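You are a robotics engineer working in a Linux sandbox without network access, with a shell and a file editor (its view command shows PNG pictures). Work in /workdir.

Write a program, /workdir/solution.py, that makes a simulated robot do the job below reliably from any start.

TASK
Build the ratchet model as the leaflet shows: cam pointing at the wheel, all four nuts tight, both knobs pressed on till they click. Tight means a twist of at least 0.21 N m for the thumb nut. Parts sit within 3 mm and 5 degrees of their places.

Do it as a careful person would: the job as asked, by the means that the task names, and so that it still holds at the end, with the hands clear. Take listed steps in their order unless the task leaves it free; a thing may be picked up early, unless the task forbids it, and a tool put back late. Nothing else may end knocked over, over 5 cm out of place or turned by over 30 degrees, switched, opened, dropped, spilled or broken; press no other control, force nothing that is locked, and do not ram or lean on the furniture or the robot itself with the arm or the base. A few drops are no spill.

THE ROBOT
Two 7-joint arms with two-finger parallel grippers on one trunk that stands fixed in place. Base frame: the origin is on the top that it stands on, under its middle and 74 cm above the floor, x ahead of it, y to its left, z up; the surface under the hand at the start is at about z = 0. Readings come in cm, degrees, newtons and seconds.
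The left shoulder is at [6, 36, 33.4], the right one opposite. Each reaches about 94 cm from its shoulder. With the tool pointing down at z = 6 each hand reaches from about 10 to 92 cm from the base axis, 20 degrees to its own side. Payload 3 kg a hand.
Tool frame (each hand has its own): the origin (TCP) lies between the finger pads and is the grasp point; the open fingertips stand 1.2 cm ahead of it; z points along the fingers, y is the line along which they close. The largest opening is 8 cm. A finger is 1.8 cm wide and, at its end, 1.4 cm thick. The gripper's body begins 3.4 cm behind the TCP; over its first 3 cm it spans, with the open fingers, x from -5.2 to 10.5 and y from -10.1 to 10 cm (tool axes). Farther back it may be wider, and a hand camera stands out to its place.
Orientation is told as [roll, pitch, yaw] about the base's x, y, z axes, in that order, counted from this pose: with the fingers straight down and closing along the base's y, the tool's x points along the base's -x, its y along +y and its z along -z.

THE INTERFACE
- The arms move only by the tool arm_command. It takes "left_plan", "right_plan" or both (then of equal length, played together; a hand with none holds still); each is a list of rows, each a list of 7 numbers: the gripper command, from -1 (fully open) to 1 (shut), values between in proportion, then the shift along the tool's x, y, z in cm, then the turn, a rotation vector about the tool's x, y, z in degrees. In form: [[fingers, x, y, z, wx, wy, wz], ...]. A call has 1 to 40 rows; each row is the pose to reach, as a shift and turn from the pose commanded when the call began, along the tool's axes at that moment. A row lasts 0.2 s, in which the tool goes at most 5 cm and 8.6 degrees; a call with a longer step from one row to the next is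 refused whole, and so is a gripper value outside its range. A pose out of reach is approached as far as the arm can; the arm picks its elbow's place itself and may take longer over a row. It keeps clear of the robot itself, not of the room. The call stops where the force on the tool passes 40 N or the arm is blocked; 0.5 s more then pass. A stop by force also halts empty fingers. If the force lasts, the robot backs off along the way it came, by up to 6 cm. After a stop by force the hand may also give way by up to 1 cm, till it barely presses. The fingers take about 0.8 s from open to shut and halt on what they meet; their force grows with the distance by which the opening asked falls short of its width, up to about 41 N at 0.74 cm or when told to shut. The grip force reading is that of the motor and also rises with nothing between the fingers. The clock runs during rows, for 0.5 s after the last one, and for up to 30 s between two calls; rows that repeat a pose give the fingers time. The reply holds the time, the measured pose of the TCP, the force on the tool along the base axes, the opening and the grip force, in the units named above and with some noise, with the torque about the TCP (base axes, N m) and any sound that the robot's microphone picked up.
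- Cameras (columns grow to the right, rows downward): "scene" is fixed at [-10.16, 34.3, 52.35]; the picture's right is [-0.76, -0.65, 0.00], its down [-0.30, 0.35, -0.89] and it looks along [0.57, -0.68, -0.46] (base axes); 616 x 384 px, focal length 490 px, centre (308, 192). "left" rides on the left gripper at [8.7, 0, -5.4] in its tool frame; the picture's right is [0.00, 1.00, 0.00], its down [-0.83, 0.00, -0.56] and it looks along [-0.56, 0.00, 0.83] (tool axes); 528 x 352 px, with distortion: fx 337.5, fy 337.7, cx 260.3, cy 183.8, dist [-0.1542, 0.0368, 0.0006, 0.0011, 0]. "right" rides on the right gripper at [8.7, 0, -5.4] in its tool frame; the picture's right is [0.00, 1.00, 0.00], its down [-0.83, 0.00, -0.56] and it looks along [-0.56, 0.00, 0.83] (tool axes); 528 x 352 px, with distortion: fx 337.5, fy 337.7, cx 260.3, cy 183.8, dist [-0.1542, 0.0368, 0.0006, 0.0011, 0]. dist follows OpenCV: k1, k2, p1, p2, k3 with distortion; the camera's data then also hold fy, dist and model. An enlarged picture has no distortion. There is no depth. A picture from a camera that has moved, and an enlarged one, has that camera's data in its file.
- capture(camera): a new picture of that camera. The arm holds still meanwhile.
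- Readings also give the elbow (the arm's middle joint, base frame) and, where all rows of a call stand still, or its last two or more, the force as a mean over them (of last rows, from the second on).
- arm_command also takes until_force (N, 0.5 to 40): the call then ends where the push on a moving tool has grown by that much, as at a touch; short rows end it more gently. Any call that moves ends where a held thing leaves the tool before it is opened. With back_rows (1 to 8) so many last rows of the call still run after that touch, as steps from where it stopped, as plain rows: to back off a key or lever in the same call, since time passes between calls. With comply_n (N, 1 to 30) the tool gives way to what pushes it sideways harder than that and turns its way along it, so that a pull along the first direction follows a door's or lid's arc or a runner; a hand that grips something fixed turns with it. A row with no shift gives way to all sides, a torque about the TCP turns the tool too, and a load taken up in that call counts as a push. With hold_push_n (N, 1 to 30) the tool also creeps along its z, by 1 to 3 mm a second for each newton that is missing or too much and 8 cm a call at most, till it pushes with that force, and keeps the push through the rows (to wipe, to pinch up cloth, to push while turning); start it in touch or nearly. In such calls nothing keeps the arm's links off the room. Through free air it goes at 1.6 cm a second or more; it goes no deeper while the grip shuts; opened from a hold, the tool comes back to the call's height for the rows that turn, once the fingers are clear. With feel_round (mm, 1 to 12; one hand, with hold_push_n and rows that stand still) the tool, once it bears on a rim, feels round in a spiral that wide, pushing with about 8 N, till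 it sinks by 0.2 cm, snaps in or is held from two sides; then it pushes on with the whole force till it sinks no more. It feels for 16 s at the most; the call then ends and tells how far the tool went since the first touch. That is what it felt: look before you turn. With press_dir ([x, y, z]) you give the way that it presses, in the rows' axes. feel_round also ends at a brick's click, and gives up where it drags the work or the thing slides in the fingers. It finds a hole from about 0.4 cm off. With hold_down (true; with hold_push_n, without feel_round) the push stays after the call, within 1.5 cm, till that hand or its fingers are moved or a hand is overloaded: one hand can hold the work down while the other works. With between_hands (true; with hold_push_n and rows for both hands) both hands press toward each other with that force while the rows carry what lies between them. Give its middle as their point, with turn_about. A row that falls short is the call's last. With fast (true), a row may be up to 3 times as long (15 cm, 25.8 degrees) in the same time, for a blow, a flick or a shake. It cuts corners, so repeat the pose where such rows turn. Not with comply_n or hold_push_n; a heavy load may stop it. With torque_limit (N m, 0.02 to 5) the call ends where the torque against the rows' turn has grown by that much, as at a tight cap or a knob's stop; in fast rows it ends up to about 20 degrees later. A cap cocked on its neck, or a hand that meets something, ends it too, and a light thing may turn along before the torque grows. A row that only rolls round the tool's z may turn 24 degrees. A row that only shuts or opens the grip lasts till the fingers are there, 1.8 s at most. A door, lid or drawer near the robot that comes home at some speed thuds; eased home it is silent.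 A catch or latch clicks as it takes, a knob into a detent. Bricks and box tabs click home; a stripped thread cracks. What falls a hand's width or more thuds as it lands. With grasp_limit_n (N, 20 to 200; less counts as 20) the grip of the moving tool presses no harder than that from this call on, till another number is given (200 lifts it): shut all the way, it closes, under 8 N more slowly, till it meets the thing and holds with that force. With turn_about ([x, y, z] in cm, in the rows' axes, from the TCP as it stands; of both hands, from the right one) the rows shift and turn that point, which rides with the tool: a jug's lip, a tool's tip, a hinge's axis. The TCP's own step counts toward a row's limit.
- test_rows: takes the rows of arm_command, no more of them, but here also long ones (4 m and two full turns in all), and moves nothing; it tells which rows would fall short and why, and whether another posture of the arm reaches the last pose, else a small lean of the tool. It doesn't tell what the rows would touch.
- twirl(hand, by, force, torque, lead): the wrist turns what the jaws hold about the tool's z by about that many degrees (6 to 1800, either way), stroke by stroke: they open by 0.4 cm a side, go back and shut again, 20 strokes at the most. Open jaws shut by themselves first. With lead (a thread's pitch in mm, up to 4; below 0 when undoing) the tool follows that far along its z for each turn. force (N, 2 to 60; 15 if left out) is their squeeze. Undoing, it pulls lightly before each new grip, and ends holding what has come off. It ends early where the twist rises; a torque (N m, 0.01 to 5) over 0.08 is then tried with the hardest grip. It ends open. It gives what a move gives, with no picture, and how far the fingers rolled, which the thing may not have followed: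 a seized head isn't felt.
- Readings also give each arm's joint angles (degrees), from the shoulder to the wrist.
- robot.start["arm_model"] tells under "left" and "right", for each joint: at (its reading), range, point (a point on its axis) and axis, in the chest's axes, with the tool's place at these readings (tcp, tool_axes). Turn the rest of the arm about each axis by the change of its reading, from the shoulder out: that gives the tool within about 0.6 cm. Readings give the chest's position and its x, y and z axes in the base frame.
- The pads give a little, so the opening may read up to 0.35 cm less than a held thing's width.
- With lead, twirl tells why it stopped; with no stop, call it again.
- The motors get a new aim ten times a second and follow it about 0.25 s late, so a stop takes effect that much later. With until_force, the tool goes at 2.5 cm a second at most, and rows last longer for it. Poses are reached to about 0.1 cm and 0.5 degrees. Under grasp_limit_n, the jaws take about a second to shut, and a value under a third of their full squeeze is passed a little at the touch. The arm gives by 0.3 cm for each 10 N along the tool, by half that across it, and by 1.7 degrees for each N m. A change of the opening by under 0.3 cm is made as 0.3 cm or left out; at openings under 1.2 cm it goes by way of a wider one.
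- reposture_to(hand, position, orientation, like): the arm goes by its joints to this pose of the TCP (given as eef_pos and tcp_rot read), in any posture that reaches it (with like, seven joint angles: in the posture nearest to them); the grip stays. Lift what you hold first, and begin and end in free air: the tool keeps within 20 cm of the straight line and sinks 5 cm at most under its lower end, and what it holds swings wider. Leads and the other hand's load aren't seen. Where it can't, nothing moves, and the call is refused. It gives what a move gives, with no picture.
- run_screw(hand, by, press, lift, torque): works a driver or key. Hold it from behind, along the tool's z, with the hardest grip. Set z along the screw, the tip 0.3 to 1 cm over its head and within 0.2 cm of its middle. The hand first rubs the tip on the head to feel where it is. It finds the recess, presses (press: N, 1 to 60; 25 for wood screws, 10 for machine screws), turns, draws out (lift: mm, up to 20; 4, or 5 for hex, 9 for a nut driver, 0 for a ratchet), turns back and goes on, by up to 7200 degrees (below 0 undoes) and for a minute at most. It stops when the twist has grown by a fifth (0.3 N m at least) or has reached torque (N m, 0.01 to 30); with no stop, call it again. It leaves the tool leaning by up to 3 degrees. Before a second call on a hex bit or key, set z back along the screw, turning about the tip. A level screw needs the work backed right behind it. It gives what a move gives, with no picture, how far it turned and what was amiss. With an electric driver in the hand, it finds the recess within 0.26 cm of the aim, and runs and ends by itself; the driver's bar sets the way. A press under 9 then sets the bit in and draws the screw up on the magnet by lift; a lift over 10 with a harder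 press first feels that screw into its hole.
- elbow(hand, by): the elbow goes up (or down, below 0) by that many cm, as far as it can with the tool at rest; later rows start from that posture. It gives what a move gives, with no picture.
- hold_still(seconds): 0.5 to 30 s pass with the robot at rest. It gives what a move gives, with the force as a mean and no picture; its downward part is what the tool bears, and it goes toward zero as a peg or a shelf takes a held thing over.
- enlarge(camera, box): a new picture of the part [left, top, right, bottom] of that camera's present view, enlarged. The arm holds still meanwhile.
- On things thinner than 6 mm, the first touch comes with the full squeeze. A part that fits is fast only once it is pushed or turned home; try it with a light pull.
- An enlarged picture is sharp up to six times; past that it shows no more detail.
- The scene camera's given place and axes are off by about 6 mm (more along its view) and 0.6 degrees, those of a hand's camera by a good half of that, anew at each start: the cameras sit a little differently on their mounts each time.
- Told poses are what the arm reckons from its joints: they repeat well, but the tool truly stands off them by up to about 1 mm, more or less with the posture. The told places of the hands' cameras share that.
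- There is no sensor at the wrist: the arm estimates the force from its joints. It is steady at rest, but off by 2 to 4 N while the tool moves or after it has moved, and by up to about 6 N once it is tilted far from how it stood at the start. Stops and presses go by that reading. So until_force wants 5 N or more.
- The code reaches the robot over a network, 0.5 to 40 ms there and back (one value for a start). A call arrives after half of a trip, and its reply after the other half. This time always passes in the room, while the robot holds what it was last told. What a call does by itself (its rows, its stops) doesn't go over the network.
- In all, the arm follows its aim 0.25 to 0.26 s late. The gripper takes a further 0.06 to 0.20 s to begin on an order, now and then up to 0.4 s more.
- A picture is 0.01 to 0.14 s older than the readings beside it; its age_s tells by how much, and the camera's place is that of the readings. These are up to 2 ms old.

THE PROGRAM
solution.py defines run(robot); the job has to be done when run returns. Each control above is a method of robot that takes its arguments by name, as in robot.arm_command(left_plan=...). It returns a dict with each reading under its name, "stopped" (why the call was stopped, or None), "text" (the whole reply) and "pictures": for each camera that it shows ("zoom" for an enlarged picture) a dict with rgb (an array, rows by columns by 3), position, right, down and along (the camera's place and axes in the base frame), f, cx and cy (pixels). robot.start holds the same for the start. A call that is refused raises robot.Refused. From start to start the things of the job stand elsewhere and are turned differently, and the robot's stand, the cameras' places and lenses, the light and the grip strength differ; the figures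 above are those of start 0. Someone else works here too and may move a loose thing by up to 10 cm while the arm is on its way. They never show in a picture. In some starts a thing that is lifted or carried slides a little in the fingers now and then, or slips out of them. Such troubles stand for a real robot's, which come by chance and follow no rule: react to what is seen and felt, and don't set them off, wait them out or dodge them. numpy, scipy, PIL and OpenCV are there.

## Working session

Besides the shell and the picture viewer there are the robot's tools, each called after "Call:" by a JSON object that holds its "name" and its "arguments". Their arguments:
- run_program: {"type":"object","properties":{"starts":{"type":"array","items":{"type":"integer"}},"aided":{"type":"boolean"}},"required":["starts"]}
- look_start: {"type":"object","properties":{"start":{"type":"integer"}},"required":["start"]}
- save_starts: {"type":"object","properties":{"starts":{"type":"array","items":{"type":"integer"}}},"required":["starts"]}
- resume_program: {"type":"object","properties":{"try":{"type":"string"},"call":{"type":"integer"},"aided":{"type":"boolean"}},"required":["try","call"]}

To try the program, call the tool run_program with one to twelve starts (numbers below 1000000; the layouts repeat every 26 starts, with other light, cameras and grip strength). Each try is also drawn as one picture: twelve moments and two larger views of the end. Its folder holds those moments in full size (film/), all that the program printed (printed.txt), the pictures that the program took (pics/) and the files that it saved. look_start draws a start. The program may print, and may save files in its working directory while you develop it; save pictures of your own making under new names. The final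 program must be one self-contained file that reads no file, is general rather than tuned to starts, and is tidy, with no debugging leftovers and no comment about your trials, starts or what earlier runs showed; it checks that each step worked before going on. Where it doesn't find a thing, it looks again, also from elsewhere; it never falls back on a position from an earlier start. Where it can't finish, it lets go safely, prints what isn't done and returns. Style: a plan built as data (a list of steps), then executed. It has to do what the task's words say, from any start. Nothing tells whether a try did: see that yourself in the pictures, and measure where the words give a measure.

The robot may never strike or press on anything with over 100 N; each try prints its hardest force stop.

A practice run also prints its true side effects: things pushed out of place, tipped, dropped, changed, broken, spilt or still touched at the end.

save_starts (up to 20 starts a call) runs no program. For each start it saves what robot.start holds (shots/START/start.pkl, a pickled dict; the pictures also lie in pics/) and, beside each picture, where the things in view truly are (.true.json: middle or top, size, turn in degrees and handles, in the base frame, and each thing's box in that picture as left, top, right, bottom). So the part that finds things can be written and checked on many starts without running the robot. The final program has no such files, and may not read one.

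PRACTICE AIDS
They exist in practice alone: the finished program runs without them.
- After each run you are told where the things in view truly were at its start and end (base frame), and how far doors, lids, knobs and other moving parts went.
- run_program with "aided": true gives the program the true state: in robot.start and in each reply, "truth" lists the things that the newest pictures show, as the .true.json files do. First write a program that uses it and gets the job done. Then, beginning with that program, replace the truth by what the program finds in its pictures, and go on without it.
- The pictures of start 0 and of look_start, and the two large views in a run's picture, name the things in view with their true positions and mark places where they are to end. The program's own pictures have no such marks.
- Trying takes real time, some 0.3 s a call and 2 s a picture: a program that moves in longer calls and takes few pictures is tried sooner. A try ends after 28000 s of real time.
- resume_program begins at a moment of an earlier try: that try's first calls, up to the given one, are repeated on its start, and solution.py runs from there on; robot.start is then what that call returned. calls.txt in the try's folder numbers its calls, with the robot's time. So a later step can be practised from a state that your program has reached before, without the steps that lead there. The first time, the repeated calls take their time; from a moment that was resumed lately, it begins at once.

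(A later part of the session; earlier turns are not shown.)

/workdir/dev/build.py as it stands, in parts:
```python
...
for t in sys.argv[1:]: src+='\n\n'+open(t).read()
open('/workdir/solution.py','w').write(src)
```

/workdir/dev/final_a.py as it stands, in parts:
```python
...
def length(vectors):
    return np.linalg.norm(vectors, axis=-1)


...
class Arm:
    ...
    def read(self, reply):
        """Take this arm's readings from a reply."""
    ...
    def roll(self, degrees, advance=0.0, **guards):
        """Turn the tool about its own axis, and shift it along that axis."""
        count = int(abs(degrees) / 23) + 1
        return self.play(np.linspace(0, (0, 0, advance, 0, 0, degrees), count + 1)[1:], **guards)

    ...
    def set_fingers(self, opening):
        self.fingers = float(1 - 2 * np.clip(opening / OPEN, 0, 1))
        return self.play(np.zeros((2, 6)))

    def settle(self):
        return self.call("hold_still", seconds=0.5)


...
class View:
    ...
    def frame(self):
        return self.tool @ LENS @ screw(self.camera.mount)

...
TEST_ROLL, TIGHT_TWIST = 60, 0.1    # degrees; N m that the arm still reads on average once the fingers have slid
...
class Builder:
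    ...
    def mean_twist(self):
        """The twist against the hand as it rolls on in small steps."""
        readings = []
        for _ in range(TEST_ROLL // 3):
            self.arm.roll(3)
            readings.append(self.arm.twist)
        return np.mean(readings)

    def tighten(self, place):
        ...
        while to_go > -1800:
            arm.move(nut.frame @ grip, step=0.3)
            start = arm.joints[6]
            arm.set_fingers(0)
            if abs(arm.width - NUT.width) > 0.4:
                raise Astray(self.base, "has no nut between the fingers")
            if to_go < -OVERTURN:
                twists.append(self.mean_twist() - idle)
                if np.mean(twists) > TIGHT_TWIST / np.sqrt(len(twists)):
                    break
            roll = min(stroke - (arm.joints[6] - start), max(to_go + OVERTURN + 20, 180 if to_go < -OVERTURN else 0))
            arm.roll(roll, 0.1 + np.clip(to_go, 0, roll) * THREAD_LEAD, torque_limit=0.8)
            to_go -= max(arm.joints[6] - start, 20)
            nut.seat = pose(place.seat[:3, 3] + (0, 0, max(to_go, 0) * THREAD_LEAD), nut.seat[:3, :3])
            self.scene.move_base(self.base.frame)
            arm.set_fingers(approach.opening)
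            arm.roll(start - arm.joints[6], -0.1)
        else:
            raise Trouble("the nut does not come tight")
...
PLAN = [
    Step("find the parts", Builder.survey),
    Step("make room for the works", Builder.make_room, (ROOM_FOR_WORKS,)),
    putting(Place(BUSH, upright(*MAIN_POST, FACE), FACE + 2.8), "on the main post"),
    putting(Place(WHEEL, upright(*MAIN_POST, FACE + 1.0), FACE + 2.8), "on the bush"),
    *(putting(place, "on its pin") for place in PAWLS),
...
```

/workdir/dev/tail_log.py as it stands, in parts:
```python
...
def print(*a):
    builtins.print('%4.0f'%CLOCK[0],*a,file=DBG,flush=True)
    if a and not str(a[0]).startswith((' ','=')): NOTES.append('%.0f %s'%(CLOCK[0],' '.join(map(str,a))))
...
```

```bash
cd /workdir; sed -n '/^1015 /,/^1070 /p' runs/075_start86/calls.txt | awk '{printf "%s %s %s;",$1,$2,substr($4,1,5)}'; echo; sed -n '/^975 /,/^1030 /p' runs/075_start94/calls.txt | awk '{printf "%s %s %s;",$1,$2,substr($4,1,5)}'; echo; grep -n "def play" -A22 solution.py
```

```text
1015 1336.3 arm_c;1016 1337.8 arm_c;1017 1340.7 arm_c;1018 1342.4 arm_c;1019 1343.5 arm_c;1020 1346.9 arm_c;1021 1348.8 arm_c;1022 1351.8 arm_c;1023 1353.7 arm_c;1024 1355.1 arm_c;1025 1358.4 arm_c;1026 1359.9 arm_c;1027 1362.8 arm_c;1028 1364.5 arm_c;1029 1365.8 arm_c;1030 1370.8 arm_c;1031 1372.4 arm_c;1032 1375.3 arm_c;1033 1377.2 arm_c;1034 1378.3 arm_c;1035 1383.8 arm_c;1036 1384.9 arm_c;1037 1387.8 arm_c;1038 1389.7 arm_c;1039 1391.0 arm_c;1040 1393.3 arm_c;1041 1394.5 arm_c;1042 1395.8 arm_c;1043 1396.9 arm_c;1044 1398.0 arm_c;1045 1398.7 arm_c;1046 1399.4 arm_c;1047 1400.1 arm_c;1048 1400.8 arm_c;1049 1401.6 arm_c;1050 1402.3 arm_c;1051 1403.1 arm_c;1052 1403.8 arm_c;1053 1404.5 arm_c;1054 1405.2 arm_c;1055 1406.0 arm_c;1056 1406.7 arm_c;1057 1407.4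 arm_c;1058 1408.1 arm_c;1059 1408.8 arm_c;1060 1409.5 arm_c;1061 1410.2 arm_c;1062 1411.0 arm_c;1063 1411.7 arm_c;1064 1412.4 arm_c;1065 1413.5 arm_c;1066 1414.6 arm_c;1067 1416.5 arm_c;1068 1416.5 enlar;1069 1416.6 enlar;1070 1421.4 repos;
975 1304.8 arm_c;976 1306.3 arm_c;977 1309.2 arm_c;978 1311.1 arm_c;979 1312.4 arm_c;980 1315.3 arm_c;981 1316.4 arm_c;982 1318.9 arm_c;983 1320.6 arm_c;984 1321.7 arm_c;985 1327.4 arm_c;986 1328.9 arm_c;987 1331.8 arm_c;988 1333.7 arm_c;989 1334.8 arm_c;990 1338.3 arm_c;991 1339.8 arm_c;992 1342.0 arm_c;993 1343.5 arm_c;994 1344.8 arm_c;995 1345.7 arm_c;996 1346.8 arm_c;997 1347.5 arm_c;998 1348.4 arm_c;999 1349.7 arm_c;1000 1350.4 arm_c;1001 1351.1 arm_c;1002 1351.8 arm_c;1003 1352.5 arm_c;1004 1353.2 arm_c;1005 1353.9 arm_c;1006 1354.6 arm_c;1007 1355.3 arm_c;1008 1356.0 arm_c;1009 1356.7 arm_c;1010 1357.4 arm_c;1011 1358.1 arm_c;1012 1358.8 arm_c;1013 1359.5 arm_c;1014 1360.2 arm_c;1015 1360.9 arm_c;1016 1361.6 arm_c;1017 1362.3 arm_c;1018 1363.0 arm_c;1019 1363.8 arm_c;1020 1364.9 arm_c;1021 1366.0 arm_c;1022 1367.3 arm_c;1023 1367.3 enlar;1024 1367.3 enlar;1025 1369.5 repos;1026 1370.8 arm_c;1027 1371.8 hold_;1028 1371.8 enlar;1029 1373.0 arm_c;1030 1376.9 arm_c;
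751:    def play(self, steps, **guards):
752-        """Send rows of shifts and turns in the tool's axes, with the fingers as they are."""
753-        rows = [[self.fingers, *map(float, step)] for step in steps]
754-        reply = self.call("arm_command", **{f"{self.side}_plan": rows}, **guards)
755-        if "out of reach" in reply["text"]:
756-            raise Refusal(f"the {self.side} hand fell short")
757-        return reply
758-
759-    def move(self, goal, step=2.5, **guards):
760-        """Take the tool straight to a pose, at so many cm a row."""
761-        way = unscrew(inverse(self.tool) @ goal)
762-        count = int(np.clip(max(length(way[:3]) / step, length(way[3:]) / 7) + 1, 1, 39))
763-        return self.play([way * min(row / count, 1) for row in range(1, count + 2)], **guards)
764-
765-    def shift(self, by, **options):
766-        return self.move(pose(by) @ self.tool, **options)
767-
768-    def rise_to(self, height):
769-        return self.shift((0, 0, height - self.tool[2, 3]))
770-
771-    def roll(self, degrees, advance=0.0, **guards):
772-        """Turn the tool about its own axis, and shift it along that axis."""
773-        count = int(abs(degrees) / 23) + 1
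```

```bash
cd /workdir; cat > dev/probe_twist.py <<'E'
import numpy as np
def run(robot):
    s=robot.start
    side='right' if s['right_grip_width']<3.2 else 'left'
    last=[s]
    def cmd(f,deg,**k):
        n=int(abs(deg)/23)+1
        rows=[[f,0,0,0,0,0,deg*(i+1)/n] for i in range(n)]
        if deg==0: rows*=3
        last[0]=robot.arm_command(**{side+'_plan':rows},**k); return last[0]
    q=lambda: last[0][side+'_joint angles'][6]
    def nut():
        r=robot.capture(camera=side); p=np.array(last[0][side+'_eef_pos'])
        c=[t for t in r.get('truth',[]) if 'nut' in t['name']]
        t=min(c,key=lambda t:np.linalg.norm(np.array(t['centre'])-p),default=None)
        return t and (t['centre'][2],t['yaw'])
    print(side,'w',s[side+'_grip_width'],'F',s[side+'_finger_force'],'q7',q(),nut())
    op=1-2*3.6/8
    A=[];B=[]
    for rep in range(4):
        cmd(op,0); cmd(op,-60)
        A+=[cmd(op,3)[side+'_torque'][2] for _ in range(20)]
        cmd(op,-60); cmd(1,0)
        B+=[cmd(1,3)[side+'_torque'][2] for _ in range(20)][2:]
    print('idle %.3f+-%.3f shut %.3f+-%.3f'%(np.mean(A),np.std(A)/len(A)**.5,np.mean(B),np.std(B)/len(B)**.5),nut())
    for lim in (0.15,0.21,0.3,0.4):
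        out=[]
        for f in (op,1,op,1,op,1):
            q0=q(); cmd(op,0); cmd(op,-60); cmd(f,0); q1=q(); r=cmd(f,60,torque_limit=lim)
            out.append('%s%s%.0f'%('S' if f==1 else 'o','*' if r['stopped'] else '-',abs(q()-q1)))
            cmd(op,0); cmd(op,60-abs(q()-q1))
        print(lim,out)
    cmd(op,-60)
    for tq in (0.21,0.25,0.3):
        r=robot.twirl(hand=side,by=60,force=60,torque=tq); last[0]=r
        print('twirl',tq,r['stopped'],nut())
E
cp dev/probe_twist.py solution.py
```

```text
(no output)
```

Call:
{"name": "resume_program", "arguments": {"try": "075_start86", "call": 1064, "aided": true}}

```text
start 86: the program ran to its end; ended at 1713 s after 329 calls; force stops 3, the hardest at 46 N; side effects: none; picture: runs/077_start86/film.png
truly, at the start (base frame, cm): ratchet model base middle [32.9, -9.8, 3.7], turned -86.0 degrees; wide bronze bush middle [15.8, 21.4, 0.5], turned 2.0 degrees; toothed ratchet wheel middle [26.4, 10.9, 2.5], turned 77.0 degrees; green model pawl middle [19.6, -1.1, 1.1], turned -166.0 degrees; red model pawl middle [29.0, -36.9, 1.1], turned 89.0 degrees; yellow selector cam middle [21.2, 21.2, 2.9], turned 48.0 degrees; black spring block middle [19.0, -23.0, 1.1], turned -9.0 degrees; black spring block middle [21.6, -37.4, 1.1], turned -100.0 degrees; cover spacer middle [58.9, -42.5, 1.9], turned 153.0 degrees; cover spacer middle [48.0, -43.5, 1.9], turned -60.0 degrees; cover spacer middle [56.8, -48.5, 1.9], turned 101.0 degrees; cover spacer middle [36.9, -26.0, 1.9], turned -52.0 degrees; clear model cover middle [41.2, 14.5, 1.2], turned -94.0 degrees; thumb nut middle [46.6, -17.4, 0.8], turned -130.0 degrees; thumb nut middle [30.4, -26.5, 0.8], turned 165.0 degrees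; thumb nut middle [34.6, -35.9, 0.8], turned -41.0 degrees
truly, at the end (base frame, cm): ratchet model base middle [34.4, -7.5, 3.7], turned -97.0 degrees; toothed ratchet wheel middle [34.9, -3.8, 5.1], turned 21.0 degrees; green model pawl middle [37.1, -10.5, 2.7], turned -96.0 degrees; red model pawl middle [31.1, -9.8, 2.7], turned -95.0 degrees; yellow selector cam middle [34.1, -10.0, 4.5], turned -96.0 degrees; black spring block middle [39.0, -9.9, 2.7], turned -97.0 degrees; cover spacer middle [29.5, 2.1, 3.5], turned 46.0 degrees; cover spacer middle [41.5, 0.7, 3.5], turned 49.0 degrees; clear model cover middle [34.4, -7.4, 6.5], turned -97.0 degrees; thumb nut middle [39.4, -17.2, 6.6], turned -33.0 degrees; thumb nut middle [29.5, 2.1, 6.6], turned -112.0 degrees; thumb nut middle [44.1, -29.3, 0.8], turned 84.0 degrees; big purple knob middle [45.9, -8.9, 1.6], turned -52.0 degrees; small yellow knob middle [46.0, -24.8, 1.1], turned 142.0 degrees; model leaflet middle [61.3, -11.2, 13.3], turned -89.0 degrees; display sign middle [35.0, 33.0, 6.0], turned 0.0 degrees
right w 0.0 F 28.6 q7 -94.8 (6.6, -112.0)
idle -0.014+-0.006 shut -0.012+-0.006 (6.6, -112.0)
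0.15 ['o-52', 'S-53', 'o-53', 'S-52', 'o-52', 'S-52']
0.21 ['o-53', 'S-53', 'o-53', 'S-53', 'o-53', 'S-53']
0.3 ['o-54', 'S-54', 'o-54', 'S-54', 'o-55', 'S-54']
0.4 ['o-55', 'S-55', 'o-55', 'S-56', 'o-56', 'S-56']
twirl 0.21 the jaws are shut, and hold nothing (6.6, -112.0)
twirl 0.25 the jaws are shut, and hold nothing (6.6, -112.0)
twirl 0.3 the jaws are shut, and hold nothing (6.6, -112.0)
```

```bash
cd /workdir; cat > dev/mk_probe.py <<'E'
s=open('/workdir/dev/final_a.py').read()
old="""                if np.mean(twists) > TIGHT_TWIST / np.sqrt(len(twists)):
                    break
"""
assert old in s
s=s.replace(old,old.replace("                    break","                    PROBE(self, arm, approach, nut, start, twists)\n                    break"))
s+='''

_print=print
LOGF=open('dbg.txt','w')
def print(*a): _print(*a,file=LOGF,flush=True)
def PROBE(B, arm, approach, nut, start, twists):
    def yaw():
        r=arm.robot.enlarge(camera=arm.side,box=[0,0,528,352])
        c=[t for t in r.get('truth',[]) if 'nut' in t['name'] and length(np.array(t['centre'][:2])-nut.frame[:2,3])<1]
        return c[0]['yaw'] if c else None
    F=arm.settle()[arm.side+'_finger_force']; y0=yaw()
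    def back(shut):
        arm.set_fingers(approach.opening); arm.roll(start-arm.joints[6])
        if shut: arm.set_fingers(0)
    res=[]
    for lim in (0.21,0.25,0.3,0.35):
        back(True); r=arm.roll(40,torque_limit=lim); res.append('%.2f%s'%(lim,'Y' if r['stopped'] else 'n'))
    back(False); r=arm.roll(40,torque_limit=0.21); res.append('free'+('Y' if r['stopped'] else 'n'))
    A,S=[],[]
    for _ in range(1):
        back(False); A.append(B.mean_twist()); back(True); S.append(B.mean_twist())
    print('PROBE',arm.side,'F',F,'test',np.round(twists,2),'again %.2f'%(np.mean(S)-np.mean(A)),*res,'yaw',y0,yaw())
del PLAN[-6:-1]
'''
open('/workdir/solution.py','w').write(s)
E
python3 dev/mk_probe.py; python3 -c "
import runpy; m=runpy.run_path('solution.py'); print([s.words for s in m['PLAN'][-4:]])"; rm -f dbg.txt
```

```text
['tighten nut 3', 'put the thumb nut on stud 4', 'tighten nut 4', 'take the hands clear']
```

Call:
{"name": "run_program", "arguments": {"starts": [86,87,88,90,91,93,94,95], "aided": true}}

```text
start 86: the program ran to its end; ended at 1846 s after 1457 calls; force stops 5, the hardest at 40 N; side effects: none; picture: runs/078_start86/film.png
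truly, at the start (base frame, cm): ratchet model base middle [32.9, -9.8, 3.7], turned -86.0 degrees; wide bronze bush middle [15.8, 21.4, 0.5], turned 2.0 degrees; toothed ratchet wheel middle [26.4, 10.9, 2.5], turned 77.0 degrees; green model pawl middle [19.6, -1.1, 1.1], turned -166.0 degrees; red model pawl middle [29.0, -36.9, 1.1], turned 89.0 degrees; yellow selector cam middle [21.2, 21.2, 2.9], turned 48.0 degrees; black spring block middle [19.0, -23.0, 1.1], turned -9.0 degrees; black spring block middle [21.6, -37.4, 1.1], turned -100.0 degrees; cover spacer middle [58.9, -42.5, 1.9], turned 153.0 degrees; cover spacer middle [48.0, -43.5, 1.9], turned -60.0 degrees; cover spacer middle [56.8, -48.5, 1.9], turned 101.0 degrees; cover spacer middle [36.9, -26.0, 1.9], turned -52.0 degrees; clear model cover middle [41.2, 14.5, 1.2], turned -94.0 degrees; thumb nut middle [46.6, -17.4, 0.8], turned -130.0 degrees; thumb nut middle [30.4, -26.5, 0.8], turned 165.0 degrees; thumb nut middle [34.6, -35.9, 0.8], turned -41.0 degrees
truly, at the end (base frame, cm): ratchet model base middle [32.9, -9.7, 3.7], turned -88.0 degrees; toothed ratchet wheel middle [32.8, -5.9, 5.1], turned 11.0 degrees; green model pawl middle [36.0, -12.2, 2.7], turned -87.0 degrees; red model pawl middle [30.0, -12.4, 2.7], turned -87.0 degrees; yellow selector cam middle [33.0, -12.2, 4.5], turned -88.0 degrees; black spring block middle [37.7, -11.4, 2.7], turned -88.0 degrees; black spring block middle [28.2, -11.7, 2.7], turned 91.0 degrees; cover spacer middle [38.6, -0.6, 3.5], turned 56.0 degrees; cover spacer middle [39.2, -18.6, 3.5], turned -5.0 degrees; clear model cover middle [32.9, -9.7, 6.5], turned -88.0 degrees; thumb nut middle [39.1, -18.5, 6.6], turned -18.0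 degrees; thumb nut middle [27.2, -18.9, 6.6], turned 129.0 degrees; thumb nut middle [26.6, -0.9, 6.6], turned -109.0 degrees; thumb nut middle [38.6, -0.5, 6.6], turned 37.0 degrees; big purple knob middle [45.9, -8.9, 1.6], turned -52.0 degrees; small yellow knob middle [46.0, -24.8, 1.1], turned 142.0 degrees

start 87: the program ran to its end; ended at 2349 s after 1730 calls; force stops 6, the hardest at 40 N; side effects: none; picture: runs/078_start87/film.png
truly, at the start (base frame, cm): ratchet model base middle [27.1, -20.8, 3.7], turned 173.0 degrees; wide bronze bush middle [13.6, 5.0, 0.5], turned -83.0 degrees; toothed ratchet wheel middle [6.9, -10.5, 2.5], turned 9.0 degrees; green model pawl middle [26.0, -35.0, 1.1], turned 83.0 degrees; red model pawl middle [28.0, -47.9, 1.1], turned -117.0 degrees; yellow selector cam middle [22.6, 5.2, 2.9], turned 34.0 degrees; black spring block middle [17.4, -43.2, 1.1], turned -93.0 degrees; black spring block middle [43.3, -47.7, 1.1], turned 134.0 degrees; cover spacer middle [41.1, -55.2, 1.9], turned 2.0 degrees; cover spacer middle [52.6, -60.1, 1.9], turned 110.0 degrees; cover spacer middle [42.1, -40.3, 1.9], turned 157.0 degrees; clear model cover middle [39.5, 4.9, 1.2], turned -100.0 degrees; thumb nut middle [31.1, -35.0, 0.8], turned -24.0 degrees; thumb nut middle [40.7, -35.3, 0.8], turned 171.0 degrees; thumb nut middle [37.3, -41.8, 0.8], turned 113.0 degrees; thumb nut middle [37.6, -49.2, 0.8], turned 31.0 degrees
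truly, at the end (base frame, cm): ratchet model base middle [28.2, -15.9, 3.7], turned 151.0 degrees; toothed ratchet wheel middle [31.6, -17.7, 5.1], turned -1.0 degrees; green model pawl middle [24.5, -17.2, 2.7], turned 152.0 degrees; red model pawl middle [27.4, -12.0, 2.7], turned 151.0 degrees; yellow selector cam middle [26.1, -14.7, 4.5], turned 151.0 degrees; black spring block middle [29.0, -10.8, 2.7], turned -29.0 degrees; black spring block middle [24.4, -19.2, 2.7], turned 152.0 degrees; cover spacer middle [23.3, -6.3, 3.5], turned -51.0 degrees; cover spacer middle [39.0, -15.0, 3.5], turned -93.0 degrees; cover spacer middle [33.3, -25.5, 3.5], turned -3.0 degrees; cover spacer middle [17.5, -16.8, 3.5], turned 123.0 degrees; clear model cover middle [28.4, -15.8, 6.5], turned 151.0 degrees; thumb nut middle [17.5, -16.8, 6.6], turned 98.0 degrees; thumb nut middle [23.3, -6.3, 6.6], turned 20.0 degrees; thumb nut middle [39.0, -15.0, 6.6], turned 168.0 degrees; thumb nut middle [33.2, -25.5, 6.6], turned 11.0 degrees

start 88: the program ran to its end; ended at 1901 s after 1503 calls; force stops 3, the hardest at 40 N; side effects: none; picture: runs/078_start88/film.png
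truly, at the start (base frame, cm): ratchet model base middle [22.4, -16.1, 3.7], turned 77.0 degrees; wide bronze bush middle [24.4, 0.3, 0.5], turned 171.0 degrees; toothed ratchet wheel middle [20.5, 8.9, 2.5], turned 114.0 degrees; green model pawl middle [27.4, -42.8, 1.1], turned 7.0 degrees; red model pawl middle [22.9, -37.1, 1.1], turned -164.0 degrees; yellow selector cam middle [13.8, 18.7, 2.9], turned -94.0 degrees; black spring block middle [15.3, -44.3, 1.1], turned -3.0 degrees; black spring block middle [49.7, -40.6, 1.1], turned -147.0 degrees; cover spacer middle [47.5, -4.8, 1.9], turned 37.0 degrees; cover spacer middle [31.6, 2.0, 1.9], turned -172.0 degrees; cover spacer middle [39.4, -15.7, 1.9], turned -42.0 degrees; cover spacer middle [41.4, -39.2, 1.9], turned -135.0 degrees; clear model cover middle [42.5, 13.0, 1.2], turned -90.0 degrees; thumb nut middle [32.5, -31.6, 0.8], turned -81.0 degrees; thumb nut middle [45.8, -31.2, 0.8], turned -87.0 degrees; thumb nut middle [35.9, -40.9, 0.8], turned -83.0 degrees
truly, at the end (base frame, cm): ratchet model base middle [18.8, -6.1, 3.7], turned 71.0 degrees; toothed ratchet wheel middle [17.5, -9.7, 5.1], turned 154.0 degrees; green model pawl middle [16.7, -2.6, 2.7], turned 71.0 degrees; red model pawl middle [22.4, -4.6, 2.7], turned 71.0 degrees; yellow selector cam middle [19.5, -3.8, 4.5], turned 71.0 degrees; black spring block middle [14.8, -2.8, 2.7], turned 71.0 degrees; black spring block middle [23.9, -5.9, 2.7], turned -109.0 degrees; cover spacer middle [27.4, 0.6, 3.5], turned -124.0 degrees; cover spacer middle [10.2, -12.7, 3.5], turned 33.0 degrees; clear model cover middle [18.9, -6.0, 6.5], turned 71.0 degrees; thumb nut middle [16.0, 4.4, 6.6], turned -104.0 degrees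; thumb nut middle [27.4, 0.5, 6.6], turned 63.0 degrees; thumb nut middle [21.6, -16.5, 6.6], turned -107.0 degrees; thumb nut middle [10.2, -12.7, 6.6], turned -56.0 degrees; big purple knob middle [36.5, -4.3, 1.6], turned -4.0 degrees; small yellow knob middle [45.4, -22.4, 1.1], turned 122.0 degrees

start 90: the program ran to its end; ended at 2018 s after 1562 calls; force stops 7, the hardest at 40 N; side effects: none; picture: runs/078_start90/film.png
truly, at the start (base frame, cm): ratchet model base middle [29.7, -31.0, 3.7], turned -98.0 degrees; wide bronze bush middle [8.0, -16.8, 0.5], turned -163.0 degrees; toothed ratchet wheel middle [26.2, -3.1, 2.5], turned 8.0 degrees; green model pawl middle [47.7, -54.5, 1.1], turned -1.0 degrees; red model pawl middle [25.7, -63.6, 1.1], turned -94.0 degrees; yellow selector cam middle [28.5, 5.6, 2.9], turned -55.0 degrees; black spring block middle [22.0, -54.1, 1.1], turned -157.0 degrees; black spring block middle [41.1, -56.7, 1.1], turned -80.0 degrees; cover spacer middle [36.7, -48.1, 1.9], turned 165.0 degrees; cover spacer middle [33.3, -64.3, 1.9], turned 163.0 degrees; cover spacer middle [27.5, -49.2, 1.9], turned 4.0 degrees; cover spacer middle [52.8, -62.2, 1.9], turned -163.0 degrees; clear model cover middle [42.8, -4.6, 1.2], turned -89.0 degrees; thumb nut middle [42.5, -47.7, 0.8], turned -98.0 degrees; thumb nut middle [36.2, -54.4, 0.8], turned 152.0 degrees; thumb nut middle [27.3, -53.8, 0.8], turned -113.0 degrees
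truly, at the end (base frame, cm): ratchet model base middle [34.2, -25.1, 3.7], turned -91.0 degrees; toothed ratchet wheel middle [34.3, -21.4, 5.1], turned -97.0 degrees; green model pawl middle [37.2, -27.8, 2.7], turned -90.0 degrees; red model pawl middle [31.2, -27.7, 2.7], turned -90.0 degrees; yellow selector cam middle [34.2, -27.6, 4.5], turned -88.0 degrees; black spring block middle [29.4, -26.9, 2.7], turned 89.0 degrees; black spring block middle [39.0, -27.0, 2.7], turned -89.0 degrees; cover spacer middle [40.1, -34.2, 3.5], turned -45.0 degrees; cover spacer middle [28.4, -16.1, 3.5], turned -154.0 degrees; cover spacer middle [28.1, -34.1, 3.5], turned 38.0 degrees; cover spacer middle [40.3, -16.3, 3.5], turned 123.0 degrees; clear model cover middle [34.3, -25.2, 6.5], turned -91.0 degrees; thumb nut middle [40.1, -34.2, 6.6], turned 2.0 degrees; thumb nut middle [28.4, -16.1, 6.6], turned -31.0 degrees; thumb nut middle [28.1, -34.1, 6.6], turned -111.0 degrees; thumb nut middle [40.4, -16.2, 6.6], turned -59.0 degrees

start 91: the program ran to its end; ended at 1940 s after 1578 calls; force stops 1, the hardest at 40 N; side effects: none; picture: runs/078_start91/film.png
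truly, at the start (base frame, cm): ratchet model base middle [30.9, -40.0, 3.7], turned 22.0 degrees; wide bronze bush middle [28.3, -4.7, 0.5], turned 44.0 degrees; toothed ratchet wheel middle [27.3, -17.7, 2.5], turned -106.0 degrees; yellow selector cam middle [14.4, -16.3, 2.9], turned -24.0 degrees; black spring block middle [53.0, -72.8, 1.1], turned 136.0 degrees; cover spacer middle [49.7, -29.4, 1.9], turned -15.0 degrees; cover spacer middle [39.2, -61.5, 1.9], turned -103.0 degrees; cover spacer middle [26.5, -59.1, 1.9], turned 79.0 degrees; cover spacer middle [41.5, -57.6, 1.9], turned -109.0 degrees; clear model cover middle [42.1, -13.0, 1.2], turned -86.0 degrees; thumb nut middle [31.6, -55.8, 0.8], turned 96.0 degrees; thumb nut middle [44.9, -61.9, 0.8], turned -173.0 degrees; thumb nut middle [31.3, -63.6, 0.8], turned -70.0 degrees; thumb nut middle [45.7, -74.9, 0.8], turned -41.0 degrees; big purple knob middle [48.5, -36.7, 1.6], turned 69.0 degrees; small yellow knob middle [46.8, -49.6, 1.1], turned -160.0 degrees
truly, at the end (base frame, cm): ratchet model base middle [38.0, -35.7, 3.7], turned 6.0 degrees; toothed ratchet wheel middle [34.2, -36.0, 5.1], turned -159.0 degrees; green model pawl middle [40.3, -32.4, 2.7], turned 6.0 degrees; red model pawl middle [40.9, -38.4, 2.7], turned 7.0 degrees; yellow selector cam middle [40.4, -35.4, 4.5], turned 7.0 degrees; black spring block middle [40.3, -40.2, 2.7], turned -174.0 degrees; black spring block middle [39.3, -30.7, 2.7], turned 6.0 degrees; cover spacer middle [46.3, -28.8, 3.5], turned -13.0 degrees; cover spacer middle [28.4, -30.6, 3.5], turned 25.0 degrees; cover spacer middle [29.7, -42.5, 3.5], turned -171.0 degrees; cover spacer middle [47.6, -40.7, 3.5], turned 162.0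 degrees; clear model cover middle [38.0, -35.7, 6.5], turned 6.0 degrees; thumb nut middle [46.4, -28.8, 6.6], turned -157.0 degrees; thumb nut middle [47.6, -40.7, 6.6], turned -117.0 degrees; thumb nut middle [29.7, -42.5, 6.6], turned 12.0 degrees; thumb nut middle [28.4, -30.6, 6.6], turned -19.0 degrees

start 93: the program ran to its end; ended at 1816 s after 1423 calls; force stops 11, the hardest at 40 N; side effects: none; picture: runs/078_start93/film.png
truly, at the start (base frame, cm): ratchet model base middle [24.9, -9.9, 3.7], turned 5.0 degrees; wide bronze bush middle [39.2, -0.2, 0.5], turned 16.0 degrees; toothed ratchet wheel middle [12.5, 9.7, 2.5], turned 4.0 degrees; green model pawl middle [21.1, -38.9, 1.1], turned 108.0 degrees; red model pawl middle [17.5, -26.9, 1.1], turned 132.0 degrees; yellow selector cam middle [25.1, 5.9, 2.9], turned -66.0 degrees; black spring block middle [46.1, -16.9, 1.1], turned 89.0 degrees; black spring block middle [46.5, -48.7, 1.1], turned -73.0 degrees; cover spacer middle [25.3, -28.5, 1.9], turned -144.0 degrees; cover spacer middle [48.8, -36.4, 1.9], turned -67.0 degrees; cover spacer middle [22.4, -47.7, 1.9], turned -175.0 degrees; cover spacer middle [32.4, -22.8, 1.9], turned -37.0 degrees; clear model cover middle [39.3, 16.7, 1.2], turned -95.0 degrees; thumb nut middle [37.7, -27.6, 0.8], turned -139.0 degrees; thumb nut middle [46.7, -31.6, 0.8], turned 122.0 degrees; thumb nut middle [39.8, -39.2, 0.8], turned 42.0 degrees
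truly, at the end (base frame, cm): ratchet model base middle [25.3, -8.8, 3.7], turned -5.0 degrees; toothed ratchet wheel middle [21.5, -8.5, 5.1], turned 165.0 degrees; green model pawl middle [28.1, -6.1, 2.7], turned -4.0 degrees; red model pawl middle [27.7, -12.0, 2.7], turned -5.0 degrees; yellow selector cam middle [27.8, -9.0, 4.5], turned -5.0 degrees; black spring block middle [27.5, -4.2, 2.7], turned -4.0 degrees; black spring block middle [26.7, -13.7, 2.7], turned 175.0 degrees; cover spacer middle [33.7, -15.5, 3.5], turned 137.0 degrees; cover spacer middle [16.9, -2.0, 3.5], turned -44.0 degrees; cover spacer middle [15.8, -14.0, 3.5], turned 90.0 degrees; cover spacer middle [34.8, -3.6, 3.5], turned 147.0 degrees; clear model cover middle [25.3, -8.9, 6.5], turned -5.0 degrees; thumb nut middle [34.8, -3.6, 6.6], turned 9.0 degrees; thumb nut middle [33.7, -15.6, 6.6], turned -151.0 degrees; thumb nut middle [16.9, -2.0, 6.6], turned -138.0 degrees; thumb nut middle [15.8, -14.0, 6.6], turned -49.0 degrees

start 94: the program ran to its end; ended at 1686 s after 1391 calls; force stops 4, the hardest at 40 N; side effects: none; picture: runs/078_start94/film.png
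truly, at the start (base frame, cm): ratchet model base middle [32.7, -6.3, 3.7], turned -91.0 degrees; wide bronze bush middle [11.3, -10.9, 0.5], turned -131.0 degrees; toothed ratchet wheel middle [14.0, 10.9, 2.5], turned -30.0 degrees; green model pawl middle [28.2, -25.4, 1.1], turned 68.0 degrees; red model pawl middle [42.6, -24.3, 1.1], turned -114.0 degrees; black spring block middle [50.7, -43.4, 1.1], turned 8.0 degrees; black spring block middle [15.4, -26.9, 1.1], turned -112.0 degrees; cover spacer middle [22.3, -20.6, 1.9], turned 63.0 degrees; cover spacer middle [42.9, -48.6, 1.9], turned -63.0 degrees; cover spacer middle [59.2, -44.1, 1.9], turned -133.0 degrees; cover spacer middle [47.1, -35.3, 1.9], turned 18.0 degrees; clear model cover middle [45.8, 20.9, 1.2], turned 2.0 degrees; thumb nut middle [35.5, -23.8, 0.8], turned 33.0 degrees; thumb nut middle [36.1, -30.9, 0.8], turned 125.0 degrees; thumb nut middle [38.3, -36.9, 0.8], turned -73.0 degrees; thumb nut middle [26.3, -41.6, 0.8], turned 37.0 degrees
truly, at the end (base frame, cm): ratchet model base middle [32.4, -6.2, 3.7], turned -94.0 degrees; toothed ratchet wheel middle [32.6, -2.4, 5.1], turned -96.0 degrees; green model pawl middle [35.3, -9.0, 2.7], turned -94.0 degrees; red model pawl middle [29.3, -8.6, 2.7], turned -94.0 degrees; yellow selector cam middle [32.3, -8.6, 4.5], turned -93.0 degrees; black spring block middle [37.1, -8.3, 2.7], turned -93.0 degrees; black spring block middle [27.5, -7.7, 2.7], turned 86.0 degrees; cover spacer middle [37.8, -15.5, 3.5], turned -17.0 degrees; cover spacer middle [27.0, 3.1, 3.5], turned -76.0 degrees; cover spacer middle [38.9, 2.4, 3.5], turned 163.0 degrees; cover spacer middle [25.9, -14.9, 3.5], turned 12.0 degrees; clear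 model cover middle [32.3, -6.1, 6.5], turned -94.0 degrees; thumb nut middle [37.8, -15.6, 6.6], turned 43.0 degrees; thumb nut middle [25.9, -14.8, 6.6], turned -128.0 degrees; thumb nut middle [27.0, 3.1, 6.6], turned 65.0 degrees; thumb nut middle [38.9, 2.4, 6.6], turned -150.0 degrees

start 95: the program ran to its end; ended at 121 s after 204 calls; force stops 0; side effects: none; picture: runs/078_start95/film.png
truly, at the start (base frame, cm): ratchet model base middle [32.5, -42.0, 3.7], turned -90.0 degrees; wide bronze bush middle [24.0, -28.0, 0.5], turned -7.0 degrees; toothed ratchet wheel middle [21.8, -19.0, 2.5], turned 119.0 degrees; green model pawl middle [36.3, -78.7, 1.1], turned 7.0 degrees; red model pawl middle [15.1, -65.9, 1.1], turned -5.0 degrees; yellow selector cam middle [20.1, -4.8, 2.9], turned -83.0 degrees; black spring block middle [10.9, -55.2, 1.1], turned 106.0 degrees; black spring block middle [46.9, -52.9, 1.1], turned 4.0 degrees; cover spacer middle [27.8, -56.6, 1.9], turned -82.0 degrees; cover spacer middle [61.3, -70.5, 1.9], turned -132.0 degrees; cover spacer middle [20.4, -61.0, 1.9], turned 130.0 degrees; cover spacer middle [38.4, -57.4, 1.9], turned 103.0 degrees; clear model cover middle [42.7, -17.4, 1.2], turned -98.0 degrees; thumb nut middle [44.2, -57.5, 0.8], turned -174.0 degrees; thumb nut middle [29.9, -63.6, 0.8], turned -50.0 degrees; thumb nut middle [36.7, -72.5, 0.8], turned 81.0 degrees
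truly, at the end (base frame, cm): ratchet model base middle [32.5, -42.0, 3.7], turned -90.0 degrees; green model pawl middle [36.3, -78.7, 1.1], turned 7.0 degrees; black spring block middle [46.9, -52.9, 1.1], turned 4.0 degrees; cover spacer middle [61.3, -70.5, 1.9], turned -132.0 degrees; cover spacer middle [38.4, -57.4, 1.9], turned 103.0 degrees; clear model cover middle [42.7, -17.4, 1.2], turned -98.0 degrees; thumb nut middle [44.2, -57.5, 0.8], turned -174.0 degrees; thumb nut middle [36.7, -72.5, 0.8], turned 81.0 degrees; big purple knob middle [45.7, -36.3, 1.6], turned 79.0 degrees; small yellow knob middle [46.3, -47.0, 1.1], turned -18.0 degrees
```

```bash
cd /workdir; cp dev/final_a.py solution.py; for s in 86 87 88 90 91 93 94 95; do echo "== $s"; cut -c1-200 runs/078_start$s/dbg.txt; cat runs/078_start$s/printed.txt | head -5; done
```

```text
== 86
put the red pawl on its pin: the red pawl slipped out of the fingers
put the spacer on stud 2: the spacer slipped out of the fingers
PROBE right F 36.5 test [0.19] again 0.30 0.21Y 0.25Y 0.30Y 0.35n freen yaw -17.0 -17.0
PROBE right F 36.7 test [0.22] again 0.24 0.21n 0.25Y 0.30Y 0.35Y freen yaw 131.0 130.0
PROBE right F 37.1 test [0.24] again 0.22 0.21Y 0.25Y 0.30Y 0.35Y freen yaw -107.0 -108.0
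PROBE right F 37.3 test [0.25] again 0.22 0.21Y 0.25Y 0.30n 0.35n freen yaw None None
The ratchet model is built.
== 87
put the cover on the spacers: the cover is not between the fingers
PROBE right F 45.0 test [0.29] again 0.23 0.21Y 0.25Y 0.30Y 0.35Y freen yaw 99.0 98.0
put the thumb nut on stud 2: the thumb nut slipped out of the fingers
put the thumb nut on stud 2: the thumb nut slipped out of the fingers
put the thumb nut on stud 2: the thumb nut stands otherwise than was thought
put the thumb nut on stud 2: the thumb nut slipped out of the fingers
PROBE right F 44.8 test [0.13] again 0.16 0.21Y 0.25Y 0.30n 0.35n freen yaw 18.0 21.0
PROBE right F 44.7 test [0.21] again 0.29 0.21Y 0.25Y 0.30Y 0.35n freen yaw 168.0 169.0
PROBE right F 44.8 test [0.29] again 0.33 0.21Y 0.25Y 0.30Y 0.35Y freen yaw 12.0 11.0
The ratchet model is built.
== 88
put the green pawl on its pin: the green pawl is not between the fingers
put the cam between the pawls, pointing at the wheel: the cam stands otherwise than was thought
PROBE right F 31.0 test [0.13] again 0.19 0.21Y 0.25n 0.30Y 0.35Y freen yaw -101.0 -102.0
PROBE right F 30.7 test [0.14] again 0.15 0.21Y 0.25n 0.30n 0.35n freen yaw 65.0 65.0
PROBE right F 30.7 test [0.11] again 0.20 0.21Y 0.25n 0.30Y 0.35n freen yaw -105.0 -106.0
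PROBE right F 31.1 test [0.08 0.09] again 0.15 0.21Y 0.25n 0.30n 0.35n freen yaw None None
The ratchet model is built.
== 90
put the red pawl on its pin: the red pawl slipped out of the fingers
put the cam between the pawls, pointing at the wheel: the cam stands otherwise than was thought
put the cam between the pawls, pointing at the wheel: the cam slipped out of the fingers
PROBE right F 42.8 test [0.25] again 0.31 0.21Y 0.25Y 0.30Y 0.35Y freen yaw 6.0 5.0
PROBE right F 43.0 test [0.27] again 0.26 0.21Y 0.25Y 0.30Y 0.35Y freen yaw -108.0 -110.0
PROBE right F 43.6 test [0.28] again 0.39 0.21Y 0.25Y 0.30Y 0.35Y freen yaw -40.0 -31.0
PROBE right F 43.1 test [0.26] again 0.38 0.21Y 0.25Y 0.30Y 0.35Y freen yaw None None
The ratchet model is built.
== 91
put the bush on the main post: the bush is not between the fingers
put the cam between the pawls, pointing at the wheel: the cam stands otherwise than was thought
make room for the spacers: the spacer slipped out of the fingers
PROBE right F 45.6 test [0.26] again 0.26 0.21Y 0.25Y 0.30Y 0.35Y freen yaw -156.0 -157.0
PROBE right F 45.3 test [0.26] again 0.26 0.21Y 0.25Y 0.30Y 0.35Y freen yaw -120.0 -116.0
PROBE right F 45.1 test [0.26] again 0.23 0.21n 0.25n 0.30Y 0.35n freen yaw 13.0 12.0
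PROBE right F 45.1 test [0.24] again 0.27 0.21Y 0.25Y 0.30Y 0.35Y freen yaw None None
The ratchet model is built.
== 93
put the green pawl on its pin: the green pawl is not between the fingers
PROBE right F 40.3 test [0.37] again 0.22 0.21Y 0.25Y 0.30Y 0.35Y freen yaw 11.0 10.0
PROBE right F 40.3 test [0.32] again 0.35 0.21Y 0.25Y 0.30Y 0.35n freen yaw -150.0 -150.0
PROBE right F 39.5 test [0.29] again 0.26 0.21Y 0.25Y 0.30Y 0.35Y freen yaw None None
PROBE right F 39.9 test [0.32] again 0.33 0.21Y 0.25Y 0.30Y 0.35Y freen yaw -140.0 -138.0
The ratchet model is built.
== 94
put the bush on the main post: the bush is not between the fingers
PROBE right F 37.4 test [0.21] again 0.30 0.21Y 0.25Y 0.30Y 0.35Y freen yaw 36.0 43.0
PROBE right F 37.1 test [0.1] again 0.24 0.21Y 0.25Y 0.30n 0.35Y freen yaw -128.0 -128.0
PROBE right F 37.2 test [0.23] again 0.26 0.21n 0.25Y 0.30Y 0.35Y freen yaw 66.0 66.0
put the thumb nut on stud 4: the thumb nut caught on something
put the thumb nut on stud 4: the thumb nut caught on something
PROBE right F 37.6 test [0.19] again 0.20 0.21Y 0.25Y 0.30Y 0.35Y freen yaw None None
The ratchet model is built.
== 95
find the parts: no room to look at the base
find the parts: no room to look at the base
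find the parts: no room to look at the base
find the parts: no room to look at the base
find the parts: no room to look at the base
find the parts: no room to look at the base
find the parts: no room to look at the base
find the parts: no room to look at the base
find the parts: no room to look at the base
find the parts: no room to look at the base
find the parts: no room to look at the base
find the parts: no room to look at the base
Not done: find the parts; make room for the works; put the bush on the main post; put the wheel on the bush; put the green pawl on its pin; put the red pawl on its pin; put the cam between the pawls, 
```

```bash
cd /workdir; for r in 034 035 036 038; do echo "== $r"; head -3 runs/${r}_start7/calls.txt; grep -n "" runs/${r}_start7/calls.txt | tail -1; done; tail -32 runs/036_start7/solution.py | cut -c1-220; grep -n "^NUT" -A6 solution.py
```

```text
== 034
1 2.5 s reposture_to
2 4.9 s reposture_to
3 6.5 s reposture_to
572:572 812.6 s arm_command
== 035
1 2.5 s reposture_to
2 4.9 s reposture_to
3 6.5 s reposture_to
585:585 924.3 s arm_command
== 036
1 2.5 s reposture_to
2 4.9 s reposture_to
3 6.5 s reposture_to
658:658 999.4 s arm_command
== 038
1 2.5 s reposture_to
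2 4.9 s reposture_to
3 6.5 s reposture_to
619:619 979.2 s arm_command
def _c(self,control,**a):
    q0=self.joints.copy()
    try: r=_call(self,control,**a); ok=True; return r
    except Trouble: ok=False; raise
    finally:
        if control=='reposture_to':
            REF.append((self.side,q0,np.array(a['like'])*self.chain.signs+self.chain.zeros,self.joints.copy(),self.other.joints.copy(),ok)); pickle.dump(REF,open('ref.pkl','wb'))
Arm.call=_c


import re
def brief(r):
    return ' | '.join(l for l in r['text'].split('\n') if not re.match(r'(left_|right_|chest|clock|right joints|stops so|truth)',l))[:100]
def run(robot):
    room=Room(); arm=Arm(robot,'right',room); arm.fingers=1-2*arm.width/8
    def nut():
        r=robot.capture(camera='right')
        b=[t['yaw'] for t in r['truth'] if 'base' in t['name']]
        return [(t['centre'],t['yaw'],b) for t in r['truth'] if 'nut' in t['name'] and t['centre'][2]>5]
    def roll(deg,n,**k):
        T=[]
        for i in range(n):
            r=arm.call('arm_command',right_plan=[[arm.fingers,0,0,0,0,0,deg/2],[arm.fingers,0,0,0,0,0,deg]],**k); T.append(r['right_torque'][2])
        return '%.2f+-%.2f'%(np.mean(T),np.std(T))+brief(r)
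    print('rest',[arm.settle()['right_torque'][2] for _ in range(6)])
    print('free back',roll(-14,10),'free fwd',roll(6,10))
    z=arm.tool[2,3]
    for name,dz,dx in (('same',0,0),('deep',7.15-z,0),('high',7.9-z,0)):
        t0=arm.tool.copy(); arm.move(raised(t0,dz)); r=arm.set_fingers(0,grasp_limit_n=200); r=arm.settle()
        print(name,'z %.2f'%arm.tool[2,3],arm.width,r['right_finger_force'],roll(6,10),arm.width,arm.force,nut())
        arm.set_fingers(4); arm.move(t0)
    arm.move(raised(arm.tool,7))
263:NUT = Kind("thumb nut", "bronze", (disc(1.39, 0.54, 1.46), disc(0.8, 0, 0.54), bore(0.44, 1.45), bore(0.44, 0)),
264-           width=2.8, tips=0.35, count=4, level=1.0, falls=(SIDE, UNDERSIDE))
265-YELLOW_KNOB = Kind("yellow knob", "yellow", (disc(1.27, 0.04, 2.08, chamfer=0.07, shade=GOLDEN), bore(0.63, 0)),
266-                   width=2.6, tips=0.6, level=1.1, falls=(SIDE, UNDERSIDE))
267-PURPLE_KNOB = Kind("purple knob", "purple", (disc(1.97, 0.08, 3.16, chamfer=0.07), bore(0.83, 0)),
268-                   width=4.0, tips=1.2, level=1.6, falls=(SIDE, UNDERSIDE))
269-KINDS = (BASE, GREEN_PAWL, RED_PAWL, CAM, YELLOW_KNOB, PURPLE_KNOB, COVER, BUSH, NUT, WHEEL, BLOCK, SPACER)
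--
2561:NUTS = [Place(NUT, upright(*stud, 5.88), STUD_TOP, rest=0.74) for stud in STUDS]
2562-KNOBS = [Place(YELLOW_KNOB, upright(*CAM_PIN, 6.1), FACE + 5.8, rest=0.18),
2563-         Place(PURPLE_KNOB, upright(*MAIN_POST, 6.1), FACE + 6.0, rest=0.18)]
2564-PLAN = [
2565-    Step("find the parts", Builder.survey),
2566-    Step("make room for the works", Builder.make_room, (ROOM_FOR_WORKS,)),
2567-    putting(Place(BUSH, upright(*MAIN_POST, FACE), FACE + 2.8), "on the main post"),
```

```bash
cd /workdir; sed -n 2016,2100p solution.py; grep -n "no room to look" -B25 -A8 solution.py | sed -n 1,90p
```

```text
    def __init__(self, robot):
        self.room = Room()
        self.scene = Scene(self.room)
        self.arms = [Arm(robot, side, self.room) for side in ("right", "left")]
        self.arms[0].other, self.arms[1].other = self.arms[::-1]
        for arm in self.arms:
            arm.camera = Camera(arm)
        self.arm = self.arms[0]    # the one at work
        self.origin = None         # where its load was taken up
        self.target = np.eye(4)    # the pose that it last set out for
        self.strayed = set()       # the kinds of which a part has been missed at its place

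    @property
    def base(self):
        return self.scene.things(BASE)[0]

    def seated(self, place):
        """The part that has been put in a place, if any."""
        return next((thing for thing in self.scene.things(place.kind)
                     if thing.seat is not None and apart(thing.seat, place.seat) < 1), None)

    # ------------------------------------------------------------ looking

    def clear_up(self):
        """Take both hands from wherever they start to their resting places, high over the table."""
        balls = np.vstack([arm.chain.balls(arm.joints) for arm in self.arms])
        radii = np.tile(BALLS[:, 3], 2) + 2
        near_walls = [(np.array([0.0, 1.0]), -52.0), (np.array([-1.0, 0.0]), -72.0)]
        self.room.walls = [(normal, min(offset, (balls[:, :2] @ normal - radii).min()))
                           for normal, offset in near_walls]
        for arm in self.arms[::-1]:
            if arm.tool[2, 3] < TALLEST + 6:
                arm.move(raised(arm.tool, TALLEST + 6 - arm.tool[2, 3]), until_force=15)
            arm.travel(arm.rest)
        self.room.walls = near_walls

    def survey(self):
        """Find the wall, the fixed things and the parts, and measure the right hand's camera on the base."""
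        scene, camera = self.scene, self.arm.camera
        if not scene.stations:
            self.clear_up()
        self.room.things, scene.sightings = [], []
        for eye, target in WALL_STATIONS:
            views = scene.look_from(camera, eye, target)
            if wall := side_wall(*table_masks(views)[:2]):
                break
        else:
            raise Trouble("the table's edge was not found")
        self.room.walls[0], scene.stations = wall, [views]
        scene.scan(camera, views)
        for x, y, target_x, target_y in STATIONS:
            with suppress(Trouble):
                scene.stations.append(scene.look_from(camera, (x, wall[1] + y, 48), (target_x, wall[1] + target_y, 0)))
                scene.scan(camera, scene.stations[-1])
        scene.chart()
        scene.search(camera, self.arm.tool[:3, 3], [BASE])
        if not scene.things(BASE):
            raise Trouble("the base was not found")
        scene.calibrate(camera)
        scene.chart()
        if scene.missing():
            scene.search(camera, self.arm.tool[:3, 3])
            scene.chart()

    def use(self, arm):
        """Make an arm the working one."""
        self.room.update([arm.load])
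        arm.other.travel(arm.other.rest, tolerance=4)
        self.arm = arm
        if not arm.camera.calibrated:
            self.scene.look_from(arm.camera, (34, -8, 50), (34, -12, 0))
            self.scene.calibrate(arm.camera)

    def close_up(self, thing, margin):
        return self.arm.camera.close(carry(thing.frame, thing.kind.middle), min(thing.kind.reach + margin, 6))

    def measure_base(self, views):
        base, others, slack = self.base, self.scene.others(self.base), (0.5, 0.5, 0.08, 0.1, 0.1, 2)
        match = refine(BASE, base.frame, views, others, slack)
        if match.support < 0.8:
            match = max(match, locate(BASE, base.frame, views, others, 1.0, slack), key=lambda match: match.support)
        if match.support < 0.6:
            raise Astray(base)
        self.scene.move_base(match.frame)

1466-        kind, middle = thing.kind, carry(thing.frame, thing.kind.middle)
1467-        if self.explained(view, middle):
1468-            return
1469-        if not view.camera.calibrated:
1470-            self.sightings.append((thing, view, view.project(middle)))
1471-        self.room.things.append(thing)
1472-        for doubtful in sorted(self.things(kind), key=lambda other: -other.support)[kind.count:]:
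1473-            self.room.things.remove(doubtful)
1474-
1475-    def sure_of(self, kind):
1476-        return sum(thing.support > 0.7 for thing in self.things(kind)) >= kind.count
1477-
1478-    def calibrate(self, camera):
1479-        """Measure the camera's mounting, from pictures of the base while only the wrist turns."""
1480-        arm, base, views = camera.arm, self.things(BASE)[0], []
1481-        sweep = np.linspace(-145, 145, 6)
1482-        for lean, height in itertools.product((0, 15, 30, 45), (17, 21)):
1483-            overhead = pose(axes=turn("y", lean)) @ pose((0, 0, height), FINGERS_DOWN)
1484-            tools = [upright(*base.frame[:2, 3], 0, yaw) @ overhead for yaw in range(0, 360, 30)]
1485-            joints = np.vstack([arm.chain.postures(tool) for tool in tools])[::5, None].repeat(len(sweep), 1)
1486-            joints[..., 6] = sweep
1487-            gaps = arm.gap(joints).min(1) if len(joints) else np.zeros(0)
1488-            if (gaps > 2).any():
1489-                break
1490-        else:
1491:            raise Trouble("no room to look at the base")
1492-        for posture in joints[np.argmin(arm.awkwardness(joints[:, 0], gaps) + 1000 * (gaps <= 2))]:
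1493-            if views:
1494-                arm.spin(posture[6] - arm.joints[6])
1495-            else:
1496-                arm.travel(posture)
1497-            arm.settle()
1498-            views.append(camera.wide())
1499-        standing = upright(*base.frame[:2, 3], 0, yaw_of(base.frame))
```

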